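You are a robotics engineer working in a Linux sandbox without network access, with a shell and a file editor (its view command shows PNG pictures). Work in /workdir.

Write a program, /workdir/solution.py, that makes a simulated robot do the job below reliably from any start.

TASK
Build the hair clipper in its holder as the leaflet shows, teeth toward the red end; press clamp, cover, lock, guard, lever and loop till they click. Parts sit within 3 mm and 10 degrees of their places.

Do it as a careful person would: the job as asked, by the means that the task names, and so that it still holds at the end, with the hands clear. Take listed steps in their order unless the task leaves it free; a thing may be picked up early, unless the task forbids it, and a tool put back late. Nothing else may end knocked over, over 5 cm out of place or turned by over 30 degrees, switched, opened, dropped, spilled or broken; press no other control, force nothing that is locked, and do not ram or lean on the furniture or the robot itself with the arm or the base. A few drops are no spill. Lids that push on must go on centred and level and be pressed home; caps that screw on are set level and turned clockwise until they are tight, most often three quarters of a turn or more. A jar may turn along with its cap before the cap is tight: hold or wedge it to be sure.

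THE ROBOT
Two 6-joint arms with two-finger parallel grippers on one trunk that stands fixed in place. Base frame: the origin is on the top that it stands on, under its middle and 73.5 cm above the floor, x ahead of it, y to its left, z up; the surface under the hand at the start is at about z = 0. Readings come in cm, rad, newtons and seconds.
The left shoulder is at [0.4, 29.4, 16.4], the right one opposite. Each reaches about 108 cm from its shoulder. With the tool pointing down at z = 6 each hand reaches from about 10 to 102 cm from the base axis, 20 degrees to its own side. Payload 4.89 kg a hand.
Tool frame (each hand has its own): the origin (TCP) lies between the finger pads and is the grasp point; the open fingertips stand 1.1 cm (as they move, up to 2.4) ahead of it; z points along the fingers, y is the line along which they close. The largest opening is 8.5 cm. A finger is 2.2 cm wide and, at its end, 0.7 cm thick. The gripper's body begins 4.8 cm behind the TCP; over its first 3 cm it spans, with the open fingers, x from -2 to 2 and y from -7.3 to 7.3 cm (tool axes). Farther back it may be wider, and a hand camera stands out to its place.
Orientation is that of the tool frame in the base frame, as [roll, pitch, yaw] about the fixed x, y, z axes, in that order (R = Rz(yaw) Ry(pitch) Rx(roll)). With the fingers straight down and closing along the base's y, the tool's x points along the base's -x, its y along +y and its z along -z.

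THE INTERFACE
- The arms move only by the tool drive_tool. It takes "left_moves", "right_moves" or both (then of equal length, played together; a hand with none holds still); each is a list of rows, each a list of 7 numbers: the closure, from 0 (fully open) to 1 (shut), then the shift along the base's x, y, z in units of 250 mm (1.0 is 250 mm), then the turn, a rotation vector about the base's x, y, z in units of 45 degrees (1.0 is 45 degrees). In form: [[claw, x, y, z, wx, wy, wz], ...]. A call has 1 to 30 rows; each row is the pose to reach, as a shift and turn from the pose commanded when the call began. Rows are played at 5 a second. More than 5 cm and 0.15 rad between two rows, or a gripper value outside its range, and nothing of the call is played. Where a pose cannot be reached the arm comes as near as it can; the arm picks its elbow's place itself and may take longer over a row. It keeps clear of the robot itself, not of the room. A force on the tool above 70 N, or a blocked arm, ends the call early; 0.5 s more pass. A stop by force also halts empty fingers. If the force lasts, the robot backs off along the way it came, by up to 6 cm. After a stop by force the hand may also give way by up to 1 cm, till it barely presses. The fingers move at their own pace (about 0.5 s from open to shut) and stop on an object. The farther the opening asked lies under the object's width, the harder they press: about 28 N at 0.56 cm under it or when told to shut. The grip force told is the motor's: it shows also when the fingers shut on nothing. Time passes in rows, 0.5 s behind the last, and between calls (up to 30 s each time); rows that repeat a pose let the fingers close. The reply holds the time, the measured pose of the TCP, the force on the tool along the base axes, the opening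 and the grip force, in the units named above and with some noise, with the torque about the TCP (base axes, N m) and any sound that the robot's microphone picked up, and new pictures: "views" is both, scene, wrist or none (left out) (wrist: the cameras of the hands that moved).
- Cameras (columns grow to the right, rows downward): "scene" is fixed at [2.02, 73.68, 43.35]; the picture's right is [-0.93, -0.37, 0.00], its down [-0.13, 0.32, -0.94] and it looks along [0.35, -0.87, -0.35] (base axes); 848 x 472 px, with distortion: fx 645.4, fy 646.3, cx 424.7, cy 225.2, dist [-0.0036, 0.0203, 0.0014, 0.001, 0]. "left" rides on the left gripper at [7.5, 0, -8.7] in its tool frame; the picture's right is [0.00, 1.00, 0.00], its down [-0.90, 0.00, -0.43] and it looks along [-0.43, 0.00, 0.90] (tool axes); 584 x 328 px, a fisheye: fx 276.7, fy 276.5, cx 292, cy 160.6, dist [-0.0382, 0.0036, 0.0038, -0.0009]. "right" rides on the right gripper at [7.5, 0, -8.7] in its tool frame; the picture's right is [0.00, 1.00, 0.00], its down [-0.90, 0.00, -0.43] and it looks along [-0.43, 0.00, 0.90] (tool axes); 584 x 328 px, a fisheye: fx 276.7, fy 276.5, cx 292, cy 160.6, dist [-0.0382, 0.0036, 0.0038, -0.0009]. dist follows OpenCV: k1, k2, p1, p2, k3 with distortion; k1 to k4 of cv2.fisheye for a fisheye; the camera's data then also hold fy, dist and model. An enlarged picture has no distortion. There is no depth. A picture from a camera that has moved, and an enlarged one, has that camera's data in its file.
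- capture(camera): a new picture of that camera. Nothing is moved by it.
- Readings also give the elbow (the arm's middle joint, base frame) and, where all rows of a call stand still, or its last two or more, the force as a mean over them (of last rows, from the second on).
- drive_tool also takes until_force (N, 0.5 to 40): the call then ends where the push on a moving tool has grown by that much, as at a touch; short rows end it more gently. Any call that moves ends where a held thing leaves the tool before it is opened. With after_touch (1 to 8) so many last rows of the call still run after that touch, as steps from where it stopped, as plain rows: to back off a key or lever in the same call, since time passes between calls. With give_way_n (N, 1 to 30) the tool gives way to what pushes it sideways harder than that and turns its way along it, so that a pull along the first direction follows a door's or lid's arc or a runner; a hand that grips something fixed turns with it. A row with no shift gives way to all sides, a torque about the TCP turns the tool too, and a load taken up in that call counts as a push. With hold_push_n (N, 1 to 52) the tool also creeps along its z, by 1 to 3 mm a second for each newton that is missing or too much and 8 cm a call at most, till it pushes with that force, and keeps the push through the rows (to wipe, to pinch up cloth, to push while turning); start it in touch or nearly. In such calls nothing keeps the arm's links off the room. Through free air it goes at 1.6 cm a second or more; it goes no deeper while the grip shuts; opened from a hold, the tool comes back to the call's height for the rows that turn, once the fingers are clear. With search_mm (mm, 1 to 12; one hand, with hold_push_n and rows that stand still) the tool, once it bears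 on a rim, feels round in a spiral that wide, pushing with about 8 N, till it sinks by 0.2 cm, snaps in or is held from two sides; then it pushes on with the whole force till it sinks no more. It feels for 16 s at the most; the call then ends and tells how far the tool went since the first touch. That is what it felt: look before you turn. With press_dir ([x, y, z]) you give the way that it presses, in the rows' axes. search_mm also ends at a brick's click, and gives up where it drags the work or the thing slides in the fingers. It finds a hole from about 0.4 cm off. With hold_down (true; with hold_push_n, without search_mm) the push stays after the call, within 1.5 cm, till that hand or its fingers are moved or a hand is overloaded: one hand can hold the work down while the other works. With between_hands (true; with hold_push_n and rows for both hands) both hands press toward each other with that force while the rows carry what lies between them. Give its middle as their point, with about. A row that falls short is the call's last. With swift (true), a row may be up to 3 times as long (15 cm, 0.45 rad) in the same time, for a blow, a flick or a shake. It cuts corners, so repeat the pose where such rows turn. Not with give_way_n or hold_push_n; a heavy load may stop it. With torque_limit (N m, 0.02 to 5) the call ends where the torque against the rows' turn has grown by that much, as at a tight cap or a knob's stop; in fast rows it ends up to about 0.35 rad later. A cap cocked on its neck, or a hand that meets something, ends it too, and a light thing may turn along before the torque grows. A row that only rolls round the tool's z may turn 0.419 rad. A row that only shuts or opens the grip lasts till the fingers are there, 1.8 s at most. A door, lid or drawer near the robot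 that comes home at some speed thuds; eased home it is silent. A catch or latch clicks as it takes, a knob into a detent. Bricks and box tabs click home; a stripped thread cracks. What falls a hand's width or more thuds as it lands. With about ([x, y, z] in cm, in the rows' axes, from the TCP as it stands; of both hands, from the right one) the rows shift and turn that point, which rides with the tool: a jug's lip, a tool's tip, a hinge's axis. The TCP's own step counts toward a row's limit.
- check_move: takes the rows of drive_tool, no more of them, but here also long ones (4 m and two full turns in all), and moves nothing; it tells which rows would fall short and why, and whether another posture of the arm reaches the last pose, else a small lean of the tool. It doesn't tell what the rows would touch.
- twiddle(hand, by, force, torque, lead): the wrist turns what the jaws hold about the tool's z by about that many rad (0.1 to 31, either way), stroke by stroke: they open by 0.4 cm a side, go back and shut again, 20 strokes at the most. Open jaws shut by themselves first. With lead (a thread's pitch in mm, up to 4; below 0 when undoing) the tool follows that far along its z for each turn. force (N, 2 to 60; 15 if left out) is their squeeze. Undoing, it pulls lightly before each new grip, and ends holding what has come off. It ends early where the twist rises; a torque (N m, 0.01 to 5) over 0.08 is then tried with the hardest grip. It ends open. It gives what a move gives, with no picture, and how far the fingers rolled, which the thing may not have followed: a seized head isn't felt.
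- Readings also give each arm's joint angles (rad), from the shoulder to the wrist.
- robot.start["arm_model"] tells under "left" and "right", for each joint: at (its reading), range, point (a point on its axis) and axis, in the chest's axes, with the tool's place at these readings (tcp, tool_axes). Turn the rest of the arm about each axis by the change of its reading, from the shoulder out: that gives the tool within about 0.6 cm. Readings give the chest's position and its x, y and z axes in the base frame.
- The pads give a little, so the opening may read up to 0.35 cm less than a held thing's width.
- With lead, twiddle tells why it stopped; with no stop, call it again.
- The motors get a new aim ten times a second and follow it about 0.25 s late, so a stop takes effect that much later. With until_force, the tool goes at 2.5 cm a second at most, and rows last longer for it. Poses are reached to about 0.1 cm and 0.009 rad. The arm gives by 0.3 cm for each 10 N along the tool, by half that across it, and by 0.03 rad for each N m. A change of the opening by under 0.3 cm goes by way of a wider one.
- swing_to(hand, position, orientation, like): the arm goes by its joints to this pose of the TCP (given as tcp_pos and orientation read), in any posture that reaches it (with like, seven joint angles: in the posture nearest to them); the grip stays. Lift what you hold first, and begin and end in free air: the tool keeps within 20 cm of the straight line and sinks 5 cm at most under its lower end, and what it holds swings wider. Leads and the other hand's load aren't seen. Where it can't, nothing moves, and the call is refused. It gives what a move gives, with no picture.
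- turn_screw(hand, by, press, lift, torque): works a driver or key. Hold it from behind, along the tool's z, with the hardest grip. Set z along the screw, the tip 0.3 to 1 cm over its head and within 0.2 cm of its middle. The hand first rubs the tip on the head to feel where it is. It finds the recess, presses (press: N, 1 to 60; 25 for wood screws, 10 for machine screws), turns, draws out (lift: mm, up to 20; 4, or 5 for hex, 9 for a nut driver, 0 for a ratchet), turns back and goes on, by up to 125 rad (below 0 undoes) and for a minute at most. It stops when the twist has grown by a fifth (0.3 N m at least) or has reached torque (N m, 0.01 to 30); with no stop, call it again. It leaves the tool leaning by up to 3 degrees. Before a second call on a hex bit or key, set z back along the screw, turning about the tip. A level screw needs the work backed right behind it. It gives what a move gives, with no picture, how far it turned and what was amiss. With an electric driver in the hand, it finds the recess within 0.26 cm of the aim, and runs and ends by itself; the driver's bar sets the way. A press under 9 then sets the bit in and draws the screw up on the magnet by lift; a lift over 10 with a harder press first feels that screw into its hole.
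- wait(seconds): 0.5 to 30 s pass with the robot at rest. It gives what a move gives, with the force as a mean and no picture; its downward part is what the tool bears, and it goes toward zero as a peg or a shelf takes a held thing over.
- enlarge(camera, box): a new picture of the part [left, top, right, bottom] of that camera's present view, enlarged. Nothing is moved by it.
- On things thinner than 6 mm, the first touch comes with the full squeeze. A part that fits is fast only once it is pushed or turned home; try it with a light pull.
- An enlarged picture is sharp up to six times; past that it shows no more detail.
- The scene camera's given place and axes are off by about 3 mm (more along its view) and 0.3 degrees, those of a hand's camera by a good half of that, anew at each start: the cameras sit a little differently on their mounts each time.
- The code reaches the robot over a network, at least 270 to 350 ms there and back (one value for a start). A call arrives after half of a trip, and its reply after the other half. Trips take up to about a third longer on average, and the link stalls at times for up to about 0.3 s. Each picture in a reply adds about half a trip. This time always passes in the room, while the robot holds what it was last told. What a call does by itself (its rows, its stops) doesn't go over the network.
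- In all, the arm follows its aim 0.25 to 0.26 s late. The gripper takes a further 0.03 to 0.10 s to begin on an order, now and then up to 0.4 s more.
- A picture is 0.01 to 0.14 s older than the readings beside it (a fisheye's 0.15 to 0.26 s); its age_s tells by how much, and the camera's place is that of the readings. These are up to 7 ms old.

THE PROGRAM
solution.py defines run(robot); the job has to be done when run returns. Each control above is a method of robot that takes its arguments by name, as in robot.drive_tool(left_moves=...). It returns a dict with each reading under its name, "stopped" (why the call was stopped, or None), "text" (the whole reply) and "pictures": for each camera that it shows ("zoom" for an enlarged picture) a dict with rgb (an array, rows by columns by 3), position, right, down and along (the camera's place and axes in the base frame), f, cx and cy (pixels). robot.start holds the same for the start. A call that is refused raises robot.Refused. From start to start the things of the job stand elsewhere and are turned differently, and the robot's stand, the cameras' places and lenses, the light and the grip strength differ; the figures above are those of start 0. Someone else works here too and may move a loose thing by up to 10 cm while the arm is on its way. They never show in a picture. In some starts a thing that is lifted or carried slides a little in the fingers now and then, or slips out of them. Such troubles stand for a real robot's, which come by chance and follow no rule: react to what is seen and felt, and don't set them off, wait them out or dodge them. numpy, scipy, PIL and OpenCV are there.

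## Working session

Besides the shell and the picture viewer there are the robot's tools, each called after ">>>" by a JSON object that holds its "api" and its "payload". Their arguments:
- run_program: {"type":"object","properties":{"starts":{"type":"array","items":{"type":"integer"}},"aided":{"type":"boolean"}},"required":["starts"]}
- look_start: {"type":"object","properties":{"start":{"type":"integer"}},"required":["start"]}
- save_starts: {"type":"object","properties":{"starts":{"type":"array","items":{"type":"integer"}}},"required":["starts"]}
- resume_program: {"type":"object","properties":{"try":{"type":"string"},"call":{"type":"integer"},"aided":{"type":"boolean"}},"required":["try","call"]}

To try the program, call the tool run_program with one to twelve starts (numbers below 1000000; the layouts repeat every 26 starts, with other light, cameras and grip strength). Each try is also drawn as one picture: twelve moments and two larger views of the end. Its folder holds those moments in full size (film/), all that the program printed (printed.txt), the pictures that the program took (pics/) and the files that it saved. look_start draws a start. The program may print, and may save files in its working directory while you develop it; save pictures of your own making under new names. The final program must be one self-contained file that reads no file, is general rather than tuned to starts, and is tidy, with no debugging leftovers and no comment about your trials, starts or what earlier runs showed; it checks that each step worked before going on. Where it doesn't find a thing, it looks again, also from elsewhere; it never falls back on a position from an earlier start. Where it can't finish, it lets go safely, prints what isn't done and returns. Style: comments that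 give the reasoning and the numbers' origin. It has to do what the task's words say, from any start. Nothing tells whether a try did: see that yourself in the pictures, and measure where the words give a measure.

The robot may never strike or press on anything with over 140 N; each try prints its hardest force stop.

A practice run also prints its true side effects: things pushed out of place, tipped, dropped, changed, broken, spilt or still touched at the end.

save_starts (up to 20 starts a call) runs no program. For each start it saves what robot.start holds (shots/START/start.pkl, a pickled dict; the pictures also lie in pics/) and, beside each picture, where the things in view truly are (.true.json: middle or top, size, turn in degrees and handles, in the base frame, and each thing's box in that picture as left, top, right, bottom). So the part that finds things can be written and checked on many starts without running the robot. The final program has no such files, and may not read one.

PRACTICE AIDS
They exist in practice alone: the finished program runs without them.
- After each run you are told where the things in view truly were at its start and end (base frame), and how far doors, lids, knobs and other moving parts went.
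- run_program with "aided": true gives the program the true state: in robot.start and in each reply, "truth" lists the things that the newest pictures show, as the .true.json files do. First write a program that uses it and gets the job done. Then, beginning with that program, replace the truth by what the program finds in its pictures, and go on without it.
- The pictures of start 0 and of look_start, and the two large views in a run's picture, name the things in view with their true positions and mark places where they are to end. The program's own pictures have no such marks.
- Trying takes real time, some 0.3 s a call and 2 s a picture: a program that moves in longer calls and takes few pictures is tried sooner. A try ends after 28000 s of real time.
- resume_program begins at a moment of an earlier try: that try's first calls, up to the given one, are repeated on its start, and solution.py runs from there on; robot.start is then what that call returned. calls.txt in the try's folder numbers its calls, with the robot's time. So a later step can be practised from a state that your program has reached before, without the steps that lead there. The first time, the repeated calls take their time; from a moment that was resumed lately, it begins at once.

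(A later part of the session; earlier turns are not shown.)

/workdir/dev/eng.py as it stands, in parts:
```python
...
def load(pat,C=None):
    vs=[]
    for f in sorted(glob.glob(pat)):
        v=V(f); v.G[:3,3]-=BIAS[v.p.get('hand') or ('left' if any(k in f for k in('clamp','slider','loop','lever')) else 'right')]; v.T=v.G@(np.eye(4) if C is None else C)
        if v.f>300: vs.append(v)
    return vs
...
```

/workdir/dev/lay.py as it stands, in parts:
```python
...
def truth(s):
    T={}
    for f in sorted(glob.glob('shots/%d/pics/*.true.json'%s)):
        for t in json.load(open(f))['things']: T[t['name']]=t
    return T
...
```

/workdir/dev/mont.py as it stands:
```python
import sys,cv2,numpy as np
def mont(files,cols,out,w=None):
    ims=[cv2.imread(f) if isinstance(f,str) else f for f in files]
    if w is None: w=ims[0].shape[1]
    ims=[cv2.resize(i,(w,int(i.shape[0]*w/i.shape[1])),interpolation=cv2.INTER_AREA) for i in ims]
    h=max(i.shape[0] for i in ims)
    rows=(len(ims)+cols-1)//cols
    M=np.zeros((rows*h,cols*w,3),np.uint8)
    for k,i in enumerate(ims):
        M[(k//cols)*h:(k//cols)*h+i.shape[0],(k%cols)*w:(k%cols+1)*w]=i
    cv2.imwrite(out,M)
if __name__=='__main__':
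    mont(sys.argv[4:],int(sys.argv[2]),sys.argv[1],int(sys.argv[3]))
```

```bash
cd /workdir && cat dev/job1.py dev/lib.py dev/save.py dev/fake.py dev/lay.py dev/t4.py
```

```text
NAMES={'shell':'open clipper shell','slider':'switch slider','board':'circuit board','motor':'clipper motor','battery':'battery pack','clamp':'motor clamp','cover':'clipper cover','block':'drive block','gold plate':'gold comb plate','steel plate':'steel comb plate','lock':'plate lock','guard':'grey guard comb','lever':'taper lever','loop':'hanging loop'}
N=[0]
def dump(tag,v,items,hiders=()):
    N[0]+=1; name='%03d_%s'%(N[0],tag.replace(' ','-')); save(name,v,items=[T for m,T in items])
    im=v.rgb[...,::-1].copy()
    for (m,T),col in zip(items,[(255,0,255),(0,255,0),(0,255,255)]):
        _,uv,_=v.edges_of(m,T,[h for h in hiders if h[0] is not m])
        for p in uv[v.inside(uv)]: cv2.circle(im,tuple(np.round(p*16).astype(int).tolist()),14,col,-1,cv2.LINE_AA,4)
    cv2.putText(im,name,(4,20),0,.6,(0,255,255),1); cv2.imwrite(name+'.jpg',im)
def place_of(view,shape,middle,z,radius,yaws=None,hiders=()):
    grain=max(.06,shape.reach/30); yaws=np.arange(0,360,4.) if yaws is None else yaws
    own=pose(-shape.middle[0],-shape.middle[1]); out=[]
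    for s,T in scan(view,shape,[pose(middle[0],middle[1],z,a)@own for a in yaws],radius,grain,hiders):
        if grain>.1:
            T=scan(view,shape,[T@inv(own)@pose(yaw=a)@own for a in np.arange(-3,3.1,.75)],2*grain,.08,hiders,1)[0][1]
        out.append(fit(view,shape,T,[.3,.3,0,0,0,.1],hiders))
    return max(out,key=lambda f:f[1])
def over(point,yaw,dist):
    T=pose(yaw=yaw); C=T@CAMERA
    return pose(*(np.array(point)-C[:3,2]*dist-C[:3,3]),yaw)
def calibrate(arm,shape,H):
    views=[]
    for x,turn,dist in((0,90,26),(6,0,18),(-6,180,18),(0,-90,26)):
        T=over(apply(H,[x,0,2]),yaw_of(H)+turn,dist)
        if abs(arm.wrist(T))>WRIST_RANGE: T=over(apply(H,[x,0,2]),yaw_of(H)+turn+20,dist)
        arm.go(T); v=arm.look_at(apply(H,[x,0,2]),dist*.5); hid=[(hand_shape(arm.width),arm.pose)]
        P,q=place_of(v,shape,apply(H,shape.middle),0,1.5,[yaw_of(H)+a for a in(-2,0,2)],hid)
        views.append((v,P,hid,v.camera.copy()))
    spread=np.array([.2,.2,.3,.005,.005,.005,.5,.5,.03,0,0,.02]); u=np.zeros(12); H=views[0][1]
    for reach in(.2,.1,.08):
        obs=[]
        for v,P,hid,C in views:
            v.camera=C@twist(u[:6]); obs.append(matches(v,shape,P if reach==.2 else H@twist(u[6:]),reach,hid))
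        def misfit(u):
            r=[]
            for (v,P,hid,C),(p,px,n,w) in zip(views,obs):
                v.camera=C@twist(u[:6]); r.append(((v.project(apply(H@twist(u[6:]),p))-px)*n).sum(1)/v.scale(H[:3,3]))
            return np.concatenate(r)
        u=settle(misfit,np.concatenate([o[3] for o in obs]),u,spread,reach*(1 if reach==.2 else .4))
    arm.mount=arm.mount@twist(u[:6]); H=H@twist(u[6:]); print(arm.name,'mount',u[:6]*[1,1,1,1e3,1e3,1e3],'holder',H[:3,3],yaw_of(H),'res',np.median(abs(misfit(u))))
    for v,P,hid,C in views: dump('cal',v,[(shape,H)],hid)
    return H
def say(arm,tag):
    t=arm.reply['text']; extra=[l for l in t.split('\n') if not l.startswith(('left_','right_','chest','time'))]
    print('   ',tag,'F',arm.force,'w',arm.width,arm.reply[arm.name+'_finger_force'],' '.join(extra)[:260].replace('the force on the tool changed by as much as was asked; the commanded pose now lies on the row\'s line, as far along as the tool got','TOUCH'))
def down(arm,depth,force,step=.15):
    n=int(np.ceil(depth/step)); return arm.play([pose(z=-depth*k/n)@arm.aim for k in range(1,n+1)],until_force=force)
def run(robot):
    TR={t['name']:t for t in robot.start['truth']}
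    L,R=Arm(robot,'left'),Arm(robot,'right'); park={a:pose(36,44*a.side,33) for a in(L,R)}
    for a in(L,R): a.go(pose(*a.pose[:2,3],33),park[a])
    holder=holder_shape(); H=pose(35,-9.5,0,-90)
    calibrate(R,holder,H); R.go(park[R]); H=calibrate(L,holder,H); cur=L
    parts=leaflet_steps(); S=None; built=[]
    for part in parts:
        t=TR[NAMES[part.name]]; c=np.array(t['centre']); arm=L if c[1]>0 else R
        if arm is not cur: cur.go(park[cur]); cur=arm
        print(part.name,arm.name,arm.reply['time'])
        arm.opening=OPEN
        arm.go(pose(*arm.aim[:2,3],max(arm.aim[2,3],12),yaw_of(arm.aim)),over(c,-90 if part.name=='shell' else 0,19+part.shape.reach))
        v=arm.look_at(c,part.shape.reach+2); hid=[(hand_shape(arm.width),arm.pose)]
        T,q=place_of(v,part.shape,c,part.lies_at,2,hiders=hid); dump(part.name+'_find',v,[(part.shape,T)],hid)
        opts=[(T@pose(yaw=k*360/part.fold),part.grip@pose(yaw=f)) for f in((0,180) if part.name!='lever' else (0,180)) for k in range(part.fold)]
        T,G=[o for o in opts if abs(arm.wrist(o[0]@o[1]))<WRIST_RANGE-5][0]
        top=part.shape.hull[:,2].max()-part.grip[2,3]+tip_depth(part.width) if part.name!='shell' else 1.5
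        arm.opening=part.width+1.2
        arm.go(pose(z=top+6)@T@G,pose(z=top+1.5)@T@G)
        v=arm.look_at(apply(T,part.shape.middle),min(7,part.shape.reach+1)); hid=[(hand_shape(arm.width),arm.pose)]
        T2,q2=fit(v,part.shape,T,[.2,.2,0,0,0,.05],hid); dump(part.name+'_pre',v,[(part.shape,T2)],hid)
        print('  q %.2f %.2f'%(q,q2),'shift',untwist(inv(T)@T2)[[0,1,5]],'truth',apply(T2,part.shape.middle)-c); T=T2
        arm.go(pose(z=top+.3)@T@G); arm.trim(pose(z=top+.3)@T@G,.06); why=down(arm,top+.3,5,.4); arm.trim(T@G,.06,4); say(arm,'at grip')
        arm.fingers(max(0,part.width-.8)); say(arm,'closed')
        held=inv(arm.pose)@T; dev=untwist(G@held); print('  grip dev',dev)
        held=inv(G)@pose(dev[0] if part.name!='lever' else 0,0 if part.name!='lever' else dev[1],dev[2])
        base=H if S is None else S; seat=base@part.seat; hover=part.entry+1.5
        goal=pose(z=hover)@seat@inv(held)
        zt=max(goal[2,3],8.5-held[2,3])
        P0=pose(z=zt-arm.aim[2,3])@arm.aim; via=[P0]
        if part.name=='shell': via.append(pose(36,22,zt,yaw_of(P0)))
        arm.go(*via,pose(z=zt-goal[2,3])@goal,goal,step=3); say(arm,'hover')
        for attempt in range(3):
            v=arm.look_at(apply(arm.pose@held,part.shape.middle)-[0,0,1],6.5 if part.shape.reach>5 else 4.5); hand=(hand_shape(arm.width),arm.pose)
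            Tp,q=fit(v,part.shape,arm.pose@held,[.2,.04,.1,.01,.05,.1 if part.name in('loop','lever') else .015],[hand],about=arm.pose@pose(z=.3-tip_depth(part.width)))
            print('  held change',untwist(inv(held)@inv(arm.pose)@Tp),'q %.2f'%q); held=inv(arm.pose)@Tp
            hid=[hand,(part.shape,Tp)]+[(p.shape,S@p.seat) for p in built[1:]]
            if S is None: B,q=fit(v,holder,H,[.05,.05,.03,0,0,.003],hid); ref=holder
            else: B,q=fit(v,built[0].shape,S,[.08,.08,.03,0,0,.008],hid); ref=built[0].shape
            print('  base change',untwist(inv(base)@B),'q %.2f'%q); dump(part.name+'_hover',v,[(part.shape,Tp),(ref,B)],[hand] if 0 else hid[:1]+hid[1:])
            goal=B@part.seat@inv(held); above=pose(z=part.entry+.2)@goal
            arm.go(above); arm.trim(above); print('  trimmed',arm.pose[:3,3]-above[:3,3])
            why=down(arm,part.entry+.4,4); gap=arm.pose[2,3]-goal[2,3]; print('  gap %.2f'%gap,'lat',(inv(goal)@arm.pose)[:2,3]); say(arm,'down')
            if gap<part.drop+.3 or (part.clicks and gap<part.entry-.15): break
            arm.go(pose(z=hover)@goal)
        if part.clicks:
            for f in(10,20,30):
                why=down(arm,1.5,f,.1); print('  gap %.2f'%(arm.pose[2,3]-goal[2,3])); say(arm,'press %d'%f)
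                if 'click' in arm.reply['text']: break
        arm.fingers(part.width+.6); say(arm,'open')
        arm.go(pose(z=2)@arm.aim); arm.opening=OPEN; arm.go(pose(z=2.5)@arm.aim)
        v=arm.look_at(apply(B@part.seat,part.shape.middle),7 if part.shape.reach>5 else 4.5); hand=(hand_shape(arm.width),arm.pose)
        if S is None: S,q=fit(v,part.shape,B@part.seat,[.15,.15,.1,.01,.01,.02],[hand]); print('  shell in holder',untwist(inv(H)@S),q); dump('shell_done',v,[(part.shape,S)],[hand])
        else:
            Tp,q=fit(v,part.shape,B@part.seat,[.15,.15,.2,.05,.05,.05],[hand]+[(p.shape,S@p.seat) for p in built[:1]])
            hid=[hand,(part.shape,Tp)]+[(p.shape,S@p.seat) for p in built[1:]]
            S,q2=fit(v,built[0].shape,B,[.08,.08,.03,0,0,.008],hid)
            print('  seated',untwist(inv(S@part.seat)@Tp),'q %.2f %.2f'%(q,q2),'shell',untwist(inv(H)@S)[[0,1,2,5]]); dump(part.name+'_done',v,[(part.shape,Tp),(built[0].shape,S)],hid)
        tt=[x for x in robot.capture(camera=arm.name).get('truth',[]) if x['name']==NAMES[part.name]]; print('  truth',tt)
        built.append(part)
    cur.go(park[cur])
import glob,pickle,json,sys,time,os
sys.path.insert(0,'/workdir/dev')
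from mont import mont
for _f in sorted(glob.glob('/workdir/src/*.py')): exec(compile(open(_f).read(),_f,'exec'))
np.set_printoptions(precision=3,suppress=True,linewidth=200)
def draw(v,items,scale=1,hiders=(),col=(255,0,255),im=None):
    if im is None: im=cv2.resize(v.rgb[...,::-1],None,fx=scale,fy=scale,interpolation=cv2.INTER_CUBIC)
    for m,T in items:
        _,uv,_=v.edges_of(m,T,hiders)
        for p in uv[v.inside(uv)]: cv2.circle(im,tuple(np.round(((p+.5)*scale-.5)*16).astype(int).tolist()),14,col,-1,cv2.LINE_AA,4)
    return im
def label(im,t,y=20):
    cv2.putText(im,t,(4,y),0,.6,(0,0,0),4); cv2.putText(im,t,(4,y),0,.6,(0,255,255),1); return im
def loadv(f):
    d=pickle.load(open(f,'rb')); d['rgb']=cv2.imdecode(d['png'],1); v=View(d,d['camera']); v.d=d; v.name=f; return v
import pickle, time, json
np.set_printoptions(precision=3,suppress=True,linewidth=200)
def save(name,v,**extra):
    d=dict(png=cv2.imencode('.png',v.rgb)[1],f=v.focal[0],fy=v.focal[1],cx=v.centre[0],cy=v.centre[1],camera=v.camera,**extra)
    if v.fisheye is not None: d.update(model='fisheye',dist=v.fisheye)
    pickle.dump(d,open(name+'.pkl','wb'))
from lib import *
from lay import truth
class Fake:
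    def __init__(s,n=0): s.start=pickle.load(open('/workdir/shots/%d/start.pkl'%n,'rb'))
NAMES={'shell':'open clipper shell','slider':'switch slider','board':'circuit board','motor':'clipper motor','battery':'battery pack','clamp':'motor clamp','cover':'clipper cover','block':'drive block','gold plate':'gold comb plate','steel plate':'steel comb plate','lock':'plate lock','guard':'grey guard comb','lever':'taper lever','loop':'hanging loop'}
def tp(t,part): return pose(*t['centre'][:2],t['foot_top_z'][0],t['yaw'])@pose(-part.shape.middle[0],-part.shape.middle[1])
import json,glob,numpy as np,cv2,sys
sys.path.insert(0,'dev')
from mont import mont
def truth(s):
    T={}
    for f in sorted(glob.glob('shots/%d/pics/*.true.json'%s)):
        for t in json.load(open(f))['things']: T[t['name']]=t
    return T
if __name__=='__main__':
  I=[]
  for s in range(26):
    T=truth(s)
    if not T: continue
    im=np.full((330,480,3),40,np.uint8); k=3.3
    P=lambda x,y:(int(270-y*k),int(270-x*k))
    for c,r in(((0,0),4),((6,42),7.5),((6,-42),7.5)): cv2.circle(im,P(*c),int(r*k),(90,90,90),-1)
    for n,t in T.items():
        a=np.radians(t['yaw']); R=np.array([[np.cos(a),-np.sin(a)],[np.sin(a),np.cos(a)]])
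        Q=np.array([[1,1],[1,-1],[-1,-1],[-1,1]])*np.array(t['size'][:2])/2@R.T+t['centre'][:2]
        cv2.polylines(im,[np.array([P(*q) for q in Q])],True,(0,255,255) if 'leaf' in n else (255,255,255))
        if 'plate' not in n or 'lock' in n: cv2.putText(im,n.split()[-1][:3] if 'guard' not in n else 'gua',P(t['centre'][0]+2,t['centre'][1]),0,.35,(0,255,0))
    cv2.putText(im,'%d (%d)'%(s,len(T)),(5,20),0,.6,(0,0,255),2); I.append(im)
  mont(I[:16],4,'v/a.png'); mont(I[16:],4,'v/b.png')
exec(open('dev/t3.py').read().split('PK=')[0])
Q=eval(open('dev/q.txt').read()); res=[]
for h in(0,15,30,45,60):
  for f in(18,24,32,40):
    for z in(45,55,62,68):
        worst={}
        for s,n,an,G,w,ped,_ in Q:
            a,b=(L,R) if an=='left' else (R,L); Bb=b.balls(park(b,h,f,z),8.5)
            if Bb is None: break
            G=np.array(G); g=min(gap(B,Bb) for B in[a.balls(pose(z=dz)@G,w) for dz in(0,9)] if B is not None)
            worst[s,n]=max(worst.get((s,n),-99),g)
        if worst: v=np.sort(list(worst.values())); res.append((v[:5].mean(),h,f,z,v[:5].round(1),Bb[:,0].min().round(),abs(Bb[:,1]).max().round(),park(R,h,f,z)[:3,3].round()))
for x in sorted(res,key=lambda x:-x[0])[:14]: print(x[1:])
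```

View /workdir/start0/pics/000_scene.png

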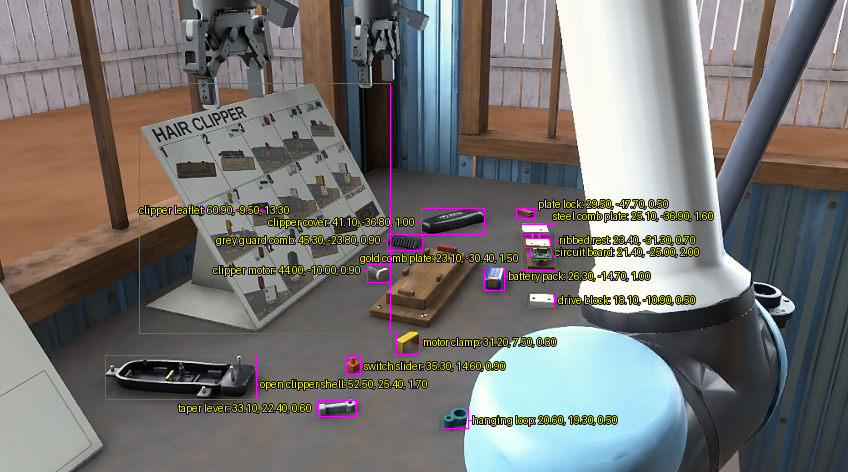

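```bash
cd /workdir && ls runs/012_start0 runs/004_start0 runs/005_start0 v | head -150; cat dev/t3.py; grep -v "^ok" runs/013_start0/printed.txt | cut -c1-260 | head -70
```

```text
runs/004_start0:
calls.txt
film
film.png
leaf.pkl
leaf.png
pics
printed.txt
solution.py

runs/005_start0:
calls.txt
film
film.png
panel01.pkl
panel01.png
panel02.pkl
panel02.png
panel03.pkl
panel03.png
panel04.pkl
panel04.png
panel05.pkl
panel05.png
panel06.pkl
panel06.png
panel07.pkl
panel07.png
panel08.pkl
panel08.png
panel09.pkl
panel09.png
panel10.pkl
panel10.png
panel11.pkl
panel11.png
panel12.pkl
panel12.png
panel13.pkl
panel13.png
panel14.pkl
panel14.png
panel15.pkl
panel15.png
pics
printed.txt
solution.py

runs/012_start0:
001_cal.jpg
001_cal.pkl
002_cal.jpg
002_cal.pkl
003_cal.jpg
003_cal.pkl
004_cal.jpg
004_cal.pkl
005_cal.jpg
005_cal.pkl
006_cal.jpg
006_cal.pkl
007_cal.jpg
007_cal.pkl
008_cal.jpg
008_cal.pkl
009_shell_find.jpg
009_shell_find.pkl
010_shell_pre.jpg
010_shell_pre.pkl
011_shell_hover.jpg
011_shell_hover.pkl
012_shell_done.jpg
012_shell_done.pkl
013_slider_find.jpg
013_slider_find.pkl
014_slider_pre.jpg
014_slider_pre.pkl
015_slider_hover.jpg
015_slider_hover.pkl
016_slider_done.jpg
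016_slider_done.pkl
017_board_find.jpg
017_board_find.pkl
018_board_pre.jpg
018_board_pre.pkl
calls.txt
film
film.png
pics
printed.txt
solution.py

v:
a.png
b.png
c.png
import sys;sys.path.insert(0,'dev')
from fake import *
r=Fake(); L,R=Arm(r,'left'),Arm(r,'right'); parts=leaflet_steps()
print(L.balls(L.pose,8.5)[[14,-1]],L.reply['left_elbow'])
def leaf(b,T):
    p=apply(inv(T),b[:,:3]) # y = depth (yaw -90 -> +y local is +x world)
    d=np.max([-(p[:,1]+9.65)*.866+p[:,2]*.5,(p[:,1]-9.65)*.989+p[:,2]*.149,p[:,2]-26.5],0); e=abs(p[:,0])-21
    return (np.where((d>0)&(e>0),np.hypot(d,e),np.maximum(d,e))-b[:,3]).min()
def gap(a,b): return (np.linalg.norm(a[:,None,:3]-b[None,:,:3],axis=2)-a[:,3:]-b[:,3]).min()
def park(a,h,f,z):
    T=pose(*a.base,0,-a.side*h)@pose(f,-a.side*13.4,z); return T
PK=[(0,38,55),(15,36,58),(-15,38,55),(-30,38,55),(30,36,60)]
Q=[]
for s in range(26):
    T=truth(s)
    if not T: continue
    leafs=[pose(*t['centre'][:2],0,t['yaw']) for n,t in T.items() if 'leaflet' in n]
    for p in parts:
        if NAMES[p.name] not in T: continue
        P=tp(T[NAMES[p.name]],p); o=[]
        for a,b in((L,R),(R,L)):
            for k in range(p.fold):
                for f in (0,180)[:1+(p.fold==1 or p.name=='lock')]:
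                    G=P@pose(yaw=360*k/p.fold)@p.grip@pose(yaw=f); B=a.balls(G,p.width+1.2)
                    rr=np.hypot(*(G[:2,3]-a.base))
                    if B is None or rr<26 or abs(a.wrist(G))>172: continue
                    ped=gap(B,np.array([(0,0,z,5) for z in(2,6,10,14)]))
                    o.append((min(leaf(B,x) for x in leafs),ped,[gap(B,b.balls(park(b,*q),8.5)) for q in PK],a.name,rr,G,p.width+1.2))
        good=[x for x in o if x[0]>.7 and x[1]>1 and x[2][0]>1.5]
        if not good:
            print(s,p.name,P[:2,3].round(0),[(x[3][0],round(x[4]),'leaf %.1f ped %.1f'%x[:2],np.round(x[2]).astype(int).tolist()) for x in sorted(o,key=lambda x:-min(x[0],x[1],max(x[2])))[:2]])
            Q+=[(s,p.name,x[3],x[5].tolist(),x[6],x[1],x[2][0]) for x in o if x[0]>0]
open('dev/q.txt','w').write(repr(json.loads(json.dumps(Q)))); print(len(Q))
[-3.18, 50.37, 56.92] [ 0.787 -0.293  0.     1.1    0.808  1.573  0.   ]
[-2.92, -50.21, 57.14] [ 0.789 -0.291  0.     1.1    0.805  1.573  0.005]
2 motor l [8. 1.] yaw -83 ped -4.1 arm 25.0 n=6  row 5, 6 (row 5:  the robot's body; short by 3.1 cm and 0.0 rad; NO)
2 motor l [8. 1.] yaw 97 ped -4.1 arm 19.0 n=9  row 8, 9 (row 8:  the robot's body; short by 3.4 cm and 0.017 rad; NO)
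2 lock l [ 11. -19.] yaw -133 ped 7.7 arm 9.4 ok
2 lock l [ 11. -19.] yaw 47 ped 7.7 arm 2.9 ok
2 lock l [ 11. -18.] yaw 47 ped 7.6 arm 3.4 ok
2 lock l [ 11. -18.] yaw -133 ped 7.6 arm 9.9 ok
2 guard l [ 20. -34.] yaw 159 ped 16.1 arm 3.6 ok
2 guard l [ 20. -34.] yaw -21 ped 16.1 arm 2.4 ok
5 block l [ 7. -6.] yaw -60 ped -4.9 arm 16.9 n=6  row 6 (row 6:  the robot's body; short by 0.9 cm and 0.0 rad; NO; it does with the to
5 block l [ 7. -6.] yaw 120 ped 0.2 arm 14.5 n=13  row 10, 11, 12, 13 (row 10: joint 6 at its end (1 is at the shoulder); short by 0.4 cm and 0.541 rad; another posture of the arm reaches the last pos
5 guard l [ 21. -35.] yaw -117 ped 15.5 arm 4.4 ok
5 guard l [ 21. -35.] yaw 63 ped 15.5 arm 0.5 ok
6 guard l [ 18. -32.] yaw -66 ped 17.6 arm 2.2 n=6  row 6 (row 6:  the robot's body; short by 2.4 cm and 0.0 rad; NO; it does with the to
9 guard l [ 15. -28.] yaw 69 ped 15.1 arm -1.8 n=8  row 6, 7, 8 (row 6:  the other arm; short by 0.6 cm and 0.035 rad; NO; it does with t
9 guard l [ 15. -28.] yaw -111 ped 15.1 arm 4.9 ok
10 clamp l [ 14. -21.] yaw -91 ped 10.3 arm 9.6 ok
10 clamp l [ 14. -21.] yaw 89 ped 10.3 arm 4.9 ok
10 lock l [ 17. -32.] yaw -43 ped 17.8 arm 0.7 n=6  row 4, 5, 6 (row 4:  the other arm; short by 1.4 cm and 0.0 rad; NO)
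10 lock l [ 17. -32.] yaw 137 ped 17.8 arm 0.7 n=12  row 10, 11, 12 (row 10:  the other arm; short by 1.3 cm and 2.147 rad; NO)
10 lock l [ 16. -32.] yaw 137 ped 18.0 arm 0.7 n=12  row 10, 11, 12 (row 10:  the other arm; short by 1.3 cm and 2.129 rad; NO)
10 lock l [ 16. -32.] yaw -43 ped 18.0 arm 0.7 n=6  row 4, 5, 6 (row 4:  the other arm; short by 1.4 cm and 0.0 rad; NO)
10 guard l [ 18. -39.] yaw 33 ped 13.1 arm -5.1 n=7  row 5, 6, 7 (row 5:  the other arm; short by 5.3 cm and 0.157 rad; NO; it does with t
10 guard l [ 18. -39.] yaw -147 ped 13.1 arm 0.7 n=8  row 6, 7, 8 (row 6:  the other arm; short by 0.8 cm and 0.035 rad; NO; it does with t
12 block l [10. -3.] yaw -91 ped -1.2 arm 21.8 n=6  row 6 (row 6:  the robot's body; short by 3.2 cm and 0.0 rad; NO; it does with the to
12 block l [10. -3.] yaw 89 ped -1.2 arm 15.8 n=8  row 8 (row 8:  the robot's body; short by 3.3 cm and 0.0 rad; NO; it does with the to
13 cover l [ 13. -24.] yaw -176 ped 11.6 arm 5.6 ok
13 cover l [ 13. -24.] yaw 4 ped 11.6 arm 2.3 ok
13 block l [ 19. -31.] yaw 88 ped 17.8 arm 2.7 ok
13 block l [ 19. -31.] yaw -92 ped 17.8 arm 4.6 ok
16 block l [ 20. -38.] yaw 50 ped 13.6 arm -0.9 n=7  row 7 (row 7:  the other arm; short by 3.2 cm and 0.0 rad; another posture of the arm reaches the last pose)
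16 block l [ 20. -38.] yaw -130 ped 13.6 arm 3.5 ok
23 lock l [ 59. -31.] yaw -53 ped 11.3 arm 26.9 ok
23 lock l [ 58. -31.] yaw -53 ped 11.7 arm 26.0 ok
25 block l [ 52. -28.] yaw 141 ped 14.1 arm 19.8 n=12  row 10, 11, 12 (row 10: joint 6 at its end (1 is at the shoulder); short by 0.2 cm and 0.227 rad; another posture of the arm reaches the last pose)
25 block l [ 52. -28.] yaw -39 ped 14.1 arm 19.8 ok
25 guard l [ 16. -37.] yaw 16 ped 14.8 arm -7.1 n=7  row 5, 6, 7 (row 5:  the other arm; short by 5.4 cm and 0.122 rad; NO)
25 guard l [ 16. -37.] yaw -164 ped 14.8 arm -0.3 n=9  row 7, 8, 9 (row 7:  the other arm; short by 2.1 cm and 0.105 rad; NO; it does with t
25 loop l [3. 9.] yaw 80 ped -5.4 arm 24.5 n=8  row 8 (row 8:  the robot's body; short by 3.8 cm and 0.0 rad; NO; it does with the to
25 loop l [3. 9.] yaw -100 ped 0.5 arm 31.4 ok
2 motor r [8. 1.] yaw -83 ped -4.1 arm 15.5 n=8  row 7, 8 (row 7:  the robot's body; short by 3.3 cm and 0.017 rad; NO)
2 motor r [8. 1.] yaw 97 ped -4.1 arm 22.2 n=6  row 5, 6 (row 5:  the robot's body; short by 3.0 cm and 0.017 rad; NO)
4 slider r [19. 30.] yaw -37 ped 18.5 arm -0.7 n=6  row 6 (row 6:  the other arm; short by 4.4 cm and 0.0 rad; NO; it does with the tool 
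4 slider r [19. 31.] yaw 53 ped 18.0 arm 3.3 n=6  row 6 (row 6:  the robot's body; short by 1.3 cm and 0.0 rad; NO; it does with the to
4 slider r [18. 31.] yaw 143 ped 18.3 arm 4.9 ok
4 slider r [18. 30.] yaw -127 ped 18.3 arm 3.5 n=12  row 9, 10, 11, 12 (row 9: joint 6 at its end (1 is at the shoulder); short by 0.6 cm and 0.628 rad; NO;
4 block r [12. 20.] yaw 173 ped 8.7 arm 9.1 ok
4 block r [12. 20.] yaw -7 ped 8.7 arm 4.7 ok
5 block r [ 7. -6.] yaw -60 ped -4.9 arm 22.9 n=7  row 7 (row 7:  the robot's body; short by 1.0 cm and 0.0 rad; NO; it does with the to
5 block r [ 7. -6.] yaw 120 ped 0.2 arm 29.5 ok
7 slider r [11. 22.] yaw 112 ped 9.8 arm 6.4 ok
7 slider r [10. 21.] yaw -158 ped 9.0 arm 6.4 ok
7 slider r [11. 21.] yaw -68 ped 9.2 arm 1.8 ok
7 slider r [11. 22.] yaw 22 ped 9.9 arm 6.4 ok
9 clamp r [18. 30.] yaw -64 ped 18.4 arm -0.7 n=7  row 7 (row 7:  the other arm; short by 4.5 cm and 0.0 rad; NO; it does with the tool 
9 clamp r [18. 30.] yaw 116 ped 18.4 arm 5.5 ok
12 block r [10. -3.] yaw -91 ped -1.2 arm 21.0 n=9  row 9 (row 9:  the robot's body; short by 3.2 cm and 0.0 rad; NO; it does with the to
12 block r [10. -3.] yaw 89 ped -1.2 arm 27.1 n=6  row 6 (row 6:  the robot's body; short by 3.2 cm and 0.0 rad; NO; it does with the to
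14 motor r [10. 29.] yaw 81 ped 14.0 arm 1.1 n=7  row 5, 6, 7 (row 5:  the other arm; short by 2.9 cm and 0.052 rad; NO; it does with t
17 lever r [18. 25.] yaw 138 ped 14.7 arm 9.1 ok
17 lever r [18. 25.] yaw -42 ped 14.7 arm 2.4 ok
18 loop r [18. 42.] yaw 119 ped 11.5 arm -1.0 n=7  row 5, 6, 7 (row 5:  the other arm; short by 4.1 cm and 0.122 rad; NO)
18 loop r [18. 42.] yaw -61 ped 11.5 arm -1.0 n=7  row 5, 6, 7 (row 5:  the other arm; short by 2.6 cm and 0.105 rad; NO)
19 battery r [12. 29.] yaw -93 ped 15.1 arm -1.8 n=9  row 7, 8, 9 (row 7:  the other arm; short by 0.5 cm and 0.035 rad; NO; it does with t
19 battery r [12. 29.] yaw 87 ped 15.1 arm 2.7 ok
20 clamp r [11. 17.] yaw -70 ped 7.3 arm 4.0 ok
20 clamp r [11. 17.] yaw 110 ped 7.3 arm 10.0 ok
20 loop r [17. 34.] yaw 65 ped 16.9 arm 0.4 n=7  row 5, 6, 7 (row 5:  the other arm; short by 2.1 cm and 0.017 rad; NO)
22 battery r [11. 25.] yaw -178 ped 12.0 arm 4.5 ok
```

```bash
cd /workdir && python3 dev/lay.py && python3 -c "
import sys; sys.path.insert(0,'dev')
from lay import *
for n,t in truth(0).items(): print(json.dumps(t))
" | cut -c1-330
```

```text
{"name": "open clipper shell", "centre": [52.5, 25.4, 1.7], "size": [17.3, 6.0, 3.4], "yaw": -164.0, "tilt": 0, "foot_top_z": [0.0, 3.5], "box": [105, 355, 256, 399]}
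{"name": "switch slider", "centre": [35.3, 14.6, 0.9], "size": [1.2, 1.2, 1.8], "yaw": -106.0, "tilt": 0, "foot_top_z": [0.0, 1.8], "box": [346, 356, 360, 374]}
{"name": "circuit board", "centre": [21.4, -25.0, 2.0], "size": [2.6, 3.2, 1.1], "yaw": -73.0, "tilt": 0, "foot_top_z": [1.4, 2.5], "box": [530, 247, 551, 259]}
{"name": "battery pack", "centre": [26.3, -14.7, 1.0], "size": [4.8, 2.6, 1.9], "yaw": 99.0, "tilt": 0, "foot_top_z": [0.0, 1.9], "box": [484, 267, 504, 290]}
{"name": "clipper motor", "centre": [44.0, -10.0, 0.9], "size": [3.2, 2.4, 1.8], "yaw": -25.0, "tilt": 0, "foot_top_z": [0.0, 1.8], "box": [367, 264, 390, 282]}
{"name": "drive block", "centre": [18.1, -10.9, 0.5], "size": [2.5, 3.4, 0.9], "yaw": -77.0, "tilt": 0, "foot_top_z": [0.0, 0.9], "box": [529, 293, 554, 307]}
{"name": "gold comb plate", "centre": [23.1, -30.4, 1.5], "size": [3.6, 4.0, 0.2], "yaw": -73.0, "tilt": 0, "foot_top_z": [1.4, 1.7], "box": [525, 238, 550, 247]}
{"name": "steel comb plate", "centre": [25.1, -36.9, 1.6], "size": [4.2, 4.6, 0.3], "yaw": -73.0, "tilt": 0, "foot_top_z": [1.4, 1.7], "box": [521, 224, 549, 234]}
{"name": "motor clamp", "centre": [31.2, 7.5, 0.8], "size": [1.2, 3.2, 1.6], "yaw": -18.0, "tilt": 0, "foot_top_z": [0.0, 1.6], "box": [396, 331, 419, 354]}
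{"name": "clipper cover", "centre": [41.1, -36.8, 1.0], "size": [13.0, 4.6, 2.0], "yaw": -123.0, "tilt": 0, "foot_top_z": [0.0, 2.0], "box": [421, 208, 484, 234]}
{"name": "plate lock", "centre": [29.5, -47.7, 0.5], "size": [1.4, 3.4, 1.0], "yaw": -117.0, "tilt": 0, "foot_top_z": [0.0, 1.0], "box": [516, 208, 534, 218]}
{"name": "grey guard comb", "centre": [45.3, -23.8, 0.9], "size": [3.5, 5.3, 1.7], "yaw": 85.0, "tilt": 0, "foot_top_z": [0.0, 1.7], "box": [387, 234, 422, 250]}
{"name": "taper lever", "centre": [33.1, 22.4, 0.6], "size": [4.0, 1.4, 1.1], "yaw": -147.0, "tilt": 0, "foot_top_z": [0.0, 1.1], "box": [318, 400, 356, 416]}
{"name": "hanging loop", "centre": [20.6, 19.3, 0.5], "size": [3.0, 2.0, 0.9], "yaw": 55.0, "tilt": 0, "foot_top_z": [0.0, 0.9], "box": [443, 407, 468, 428]}
{"name": "clipper leaflet", "centre": [60.9, -9.5, 13.3], "size": [42.0, 19.3, 26.5], "yaw": -90.0, "tilt": 0, "foot_top_z": [0.0, 26.5], "box": [139, 83, 390, 333]}
{"name": "ribbed rest", "centre": [23.4, -31.3, 0.7], "size": [18.0, 4.4, 1.4], "yaw": -73.0, "tilt": 0, "foot_top_z": [0.0, 1.4], "box": [521, 224, 555, 270]}
```

View /workdir/v/a.png

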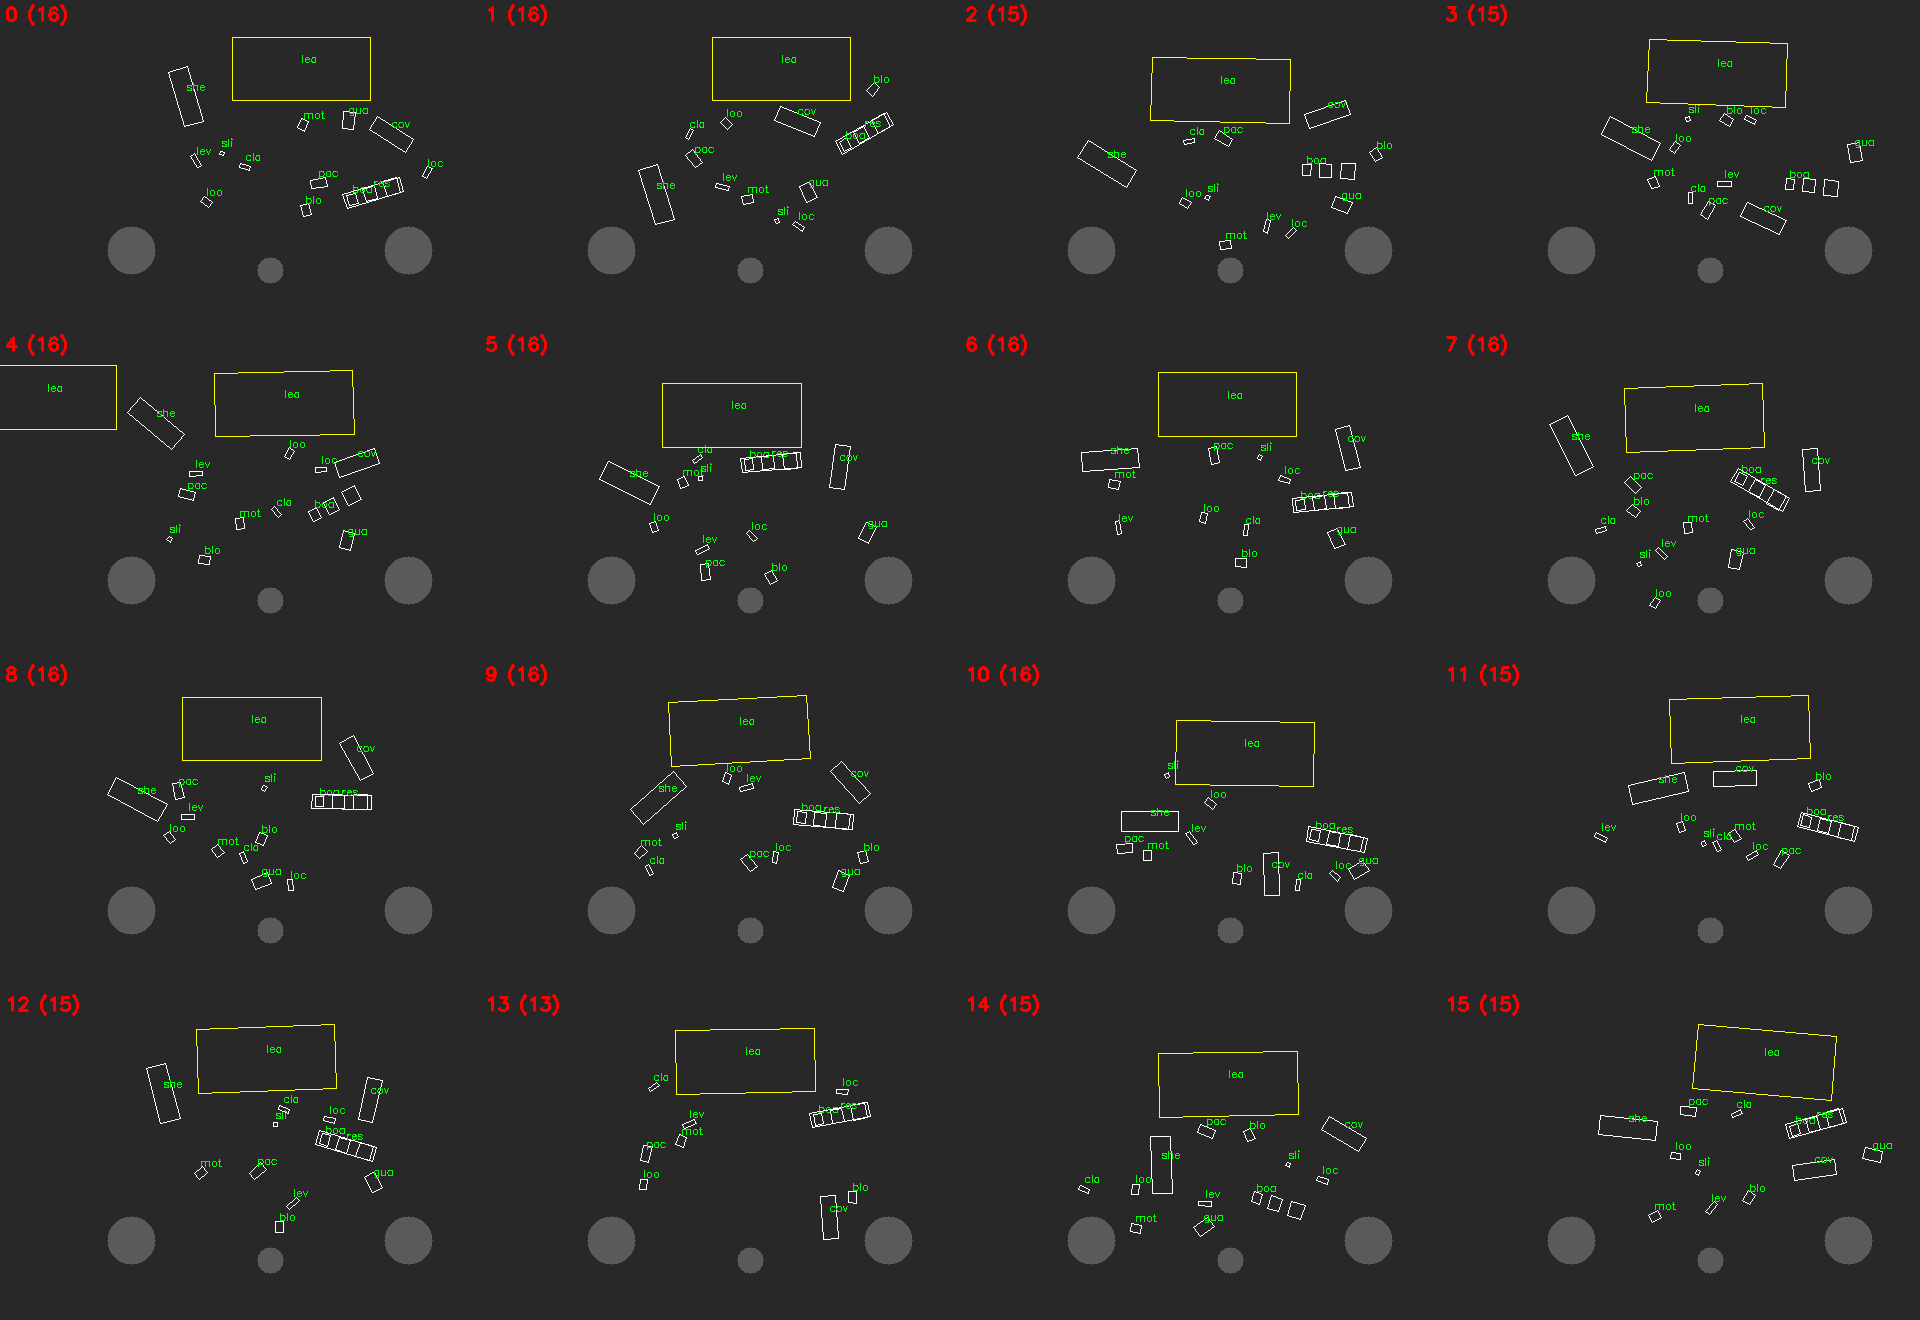

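```bash
cd /workdir && cat dev/mont.py && python3 -c "
import sys; sys.path.insert(0,'dev')
from lib import *
I=[cv2.imread('runs/012_start0/'+n+'.jpg') for n in ['010_shell_pre','011_shell_hover','012_shell_done','014_slider_pre','015_slider_hover','016_slider_done']]
print([i.shape for i in I])
mont([cv2.resize(i,(600,600)) for i in I],3,'v/c.png')
"; cat runs/012_start0/printed.txt | cut -c1-300; python3 - <<'E'
import pickle
d=pickle.load(open('/workdir/shots/0/start.pkl','rb'))
print(d.keys()); print(d['arm_model']['left']); print(d['text'])
E
```

```text
import sys,cv2,numpy as np
def mont(files,cols,out,w=None):
    ims=[cv2.imread(f) if isinstance(f,str) else f for f in files]
    if w is None: w=ims[0].shape[1]
    ims=[cv2.resize(i,(w,int(i.shape[0]*w/i.shape[1])),interpolation=cv2.INTER_AREA) for i in ims]
    h=max(i.shape[0] for i in ims)
    rows=(len(ims)+cols-1)//cols
    M=np.zeros((rows*h,cols*w,3),np.uint8)
    for k,i in enumerate(ims):
        M[(k//cols)*h:(k//cols)*h+i.shape[0],(k%cols)*w:(k%cols+1)*w]=i
    cv2.imwrite(out,M)
if __name__=='__main__':
    mont(sys.argv[4:],int(sys.argv[2]),sys.argv[1],int(sys.argv[3]))
[(584, 584, 3), (584, 584, 3), (584, 584, 3), (584, 584, 3), (584, 584, 3), (584, 584, 3)]
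right mount [-0.041  0.052  0.026 -0.312 -4.832  1.523] holder [35.019 -9.511 -0.004] -89.93537995816487 res 0.08657524492140956
left mount [ 0.002  0.094 -0.174  2.87   2.93  -2.718] holder [35.003 -9.52  -0.006] -89.82429673366947 res 0.024369845778851346
shell left 61.6
  q 0.63 0.42 shift [ 0.066 -0.049 -0.002] truth [-0.054 -0.104 -0.02 ]
    at grip F [-0.2  0.  -0.1] w 5.7 0.1 left joints allow a turn about the tool's z of: [0.175, -5.76]
    closed F [ 0.05 -0.2   0.37] w 4.54 27.4 left joints allow a turn about the tool's z of: [0.175, -5.76]
  grip dev [-0.018  0.009 -0.001  0.002 -0.002  0.004]
    hover F [-0.14 -0.01 -0.31] w 4.54 27.4 left joints allow a turn about the tool's z of: [2.269, -3.665]
  held change [-0.082  0.017  0.211 -0.002 -0.001  0.003] q 0.81
  base change [ 0.018 -0.007  0.013  0.     0.     0.   ] q 0.77
  trimmed [-0.05  -0.02   0.002]
  gap 0.21 lat [0.03 0.03]
    down F [ 0.7 -0.5 -0.1] w 4.54 27.3 left joints allow a turn about the tool's z of: [2.269, -3.665] stopped in row 9 (left hand): TOUCH
    open F [0.21 0.07 0.05] w 5.08 0.0 left joints allow a turn about the tool's z of: [2.269, -3.665]
  shell in holder [-1.221 -0.007  3.177 -0.002  0.002 -0.001] 0.7519819982398844
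  truth [{'name': 'open clipper shell', 'centre': [34.3, -8.3, 4.7], 'size': [17.3, 6.0, 3.4], 'yaw': -90.0, 'tilt': 0, 'foot_top_z': [3.0, 6.5]}]
slider left 106.2
  q 0.81 0.83 shift [ 0.078  0.006 -0.013] truth [-0.01  -0.019  0.01 ]
    at grip F [-0.7 -0.1 -0.7] w 2.41 0.1 left joints allow a turn about the tool's z of: [1.571, -4.363]
    closed F [0.1  0.13 0.12] w 1.21 18.7 left joints allow a turn about the tool's z of: [1.571, -4.363]
  grip dev [ 0.008 -0.02  -0.04  -0.004  0.002 -0.002]
    hover F [-0.1 -0.1 -0.1] w 1.21 18.6 left joints allow a turn about the tool's z of: [2.269, -3.665]
  held change [ 0.041  0.059 -0.018  0.    -0.036 -0.006] q 0.73
  base change [-0.004  0.032  0.021  0.    -0.     0.001] q 0.83
  trimmed [0.036 0.035 0.033]
  gap 0.24 lat [-0.025 -0.054]
    down F [-0.1  0.1  0.2] w 1.21 19.3 left joints allow a turn about the tool's z of: [2.269, -3.665] stopped in row 5 (left hand): TOUCH
    open F [-0.29 -0.05 -0.14] w 1.8 0.1 left joints allow a turn about the tool's z of: [2.269, -3.665]
  seated [-0.011  0.046 -0.015 -0.     0.    -0.002] q 0.00 0.82 shell [-1.214 -0.022  3.213  0.002]
  truth [{'name': 'switch slider', 'centre': [35.0, -9.0, 4.3], 'size': [1.2, 1.2, 1.8], 'yaw': -90.0, 'tilt': 0, 'foot_top_z': [3.4, 5.2]}]
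board right 34.8
  q 0.79 0.70 shift [ 0.074 -0.071  0.003] truth [ 0.03  -0.041 -0.07 ]
    at grip F [-0.6  0.1  0.8] w 4.46 0.0 right hand out of reach, approached as far as the arm can: row 1 (row 1: the arm would meet the robot's body; short by 1.2 cm and 0.0 rad) right joints allow a turn about the tool's z of: [1.571, -1.222]
    closed F [-0.02 -0.04  0.04] w 2.44 0.1 right joints allow a turn about the tool's z of: [1.571, -1.222]
  grip dev [-0.006 -0.035 -1.458 -0.002 -0.009 -0.005]
Traceback (most recent call last):
  File "solution.py", line 780, in run
    arm.go(*via,pose(z=zt-goal[2,3])@goal,goal,step=3); say(arm,'hover')
    ~~~~~~^^^^^^^^^^^^^^^^^^^^^^^^^^^^^^^^^^^^^^^^^^^^
  File "solution.py", line 661, in go
    raise Stopped(f"the {self.name} hand did not get where it should: {why}")
<run_path>.Stopped: the right hand did not get where it should: None
dict_keys(['stopped', 'text', 'time', 'left_tcp_pos', 'left_orientation', 'left_wrist_force', 'left_ft_torque', 'left_width', 'left_finger_force', 'left_joint angles', 'left_elbow', 'right_tcp_pos', 'right_orientation', 'right_wrist_force', 'right_ft_torque', 'right_width', 'right_finger_force', 'right_joint angles', 'right_elbow', 'chest position', 'chest axes', 'pictures', 'arm_model'])
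{'at': [0.41399, 0.26704, 0.0, 1.3748, 1.64166, 1.57062, 0.41434], 'range': [[-2.96706, 2.96706], [-1.65806, 1.95477], [0.0, 0.0], [0.03491, 2.86234], [-1.15192, 4.76475], [-2.96706, 2.96706], [-3.05433, 3.05433]], 'point': [[6.0, 42.0, 0.0], [0.45, 29.37, 0.0], [0.45, 29.37, 0.0], [15.98, 36.85, 41.0], [51.78, 21.12, 38.22], [46.67, 9.49, 38.22], [55.83, 5.47, 28.22]], 'axis': [[0.0, 0.0, -1.0], [0.4023, 0.9155, 0.0], [0.0, 0.0, 0.0], [0.4023, 0.9155, 0.0], [-0.4023, -0.9155, 0.0], [0.9155, -0.4023, 0.0], [0.0001, 0.0001, 1.0]], 'slides': [False, False, False, False, False, False, False], 'tcp': [55.83, 5.47, 14.01], 'tool_axes': [[-1.0, -0.0004, 0.0001], [-0.0004, 1.0, -0.0001], [-0.0001, -0.0001, -1.0]]}
time: 0.0
left_tcp_pos: [55.83, 5.47, 30.4]
left_orientation: [-3.141, 0.0, -3.141]
left_wrist_force: [0.2, 0.5, 0.2]
left_ft_torque: [-0.01, 0.0, 0.01]
left_width: 8.52
left_finger_force: 0.1
left_joint angles: [0.414, 0.267, 0.0, 1.375, 1.642, 1.571, 0.414]
left_elbow: [16.04, 36.83, 57.15]
right_tcp_pos: [54.1, -32.26, 27.88]
right_orientation: [-3.141, 0.0, -3.142]
right_wrist_force: [0.0, -0.4, -0.1]
right_ft_torque: [0.02, 0.01, -0.03]
right_width: 8.5
right_finger_force: 0.2
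right_joint angles: [-0.077, -0.033, 0.0, 1.778, 1.745, 1.571, -0.077]
right_elbow: [4.67, -41.28, 59.01]
chest position: [0.03, -0.01, 16.41]
chest axes: [[1.0, 0.0004, 0.0], [-0.0004, 1.0, 0.0], [0.0, 0.0, 1.0]]
```

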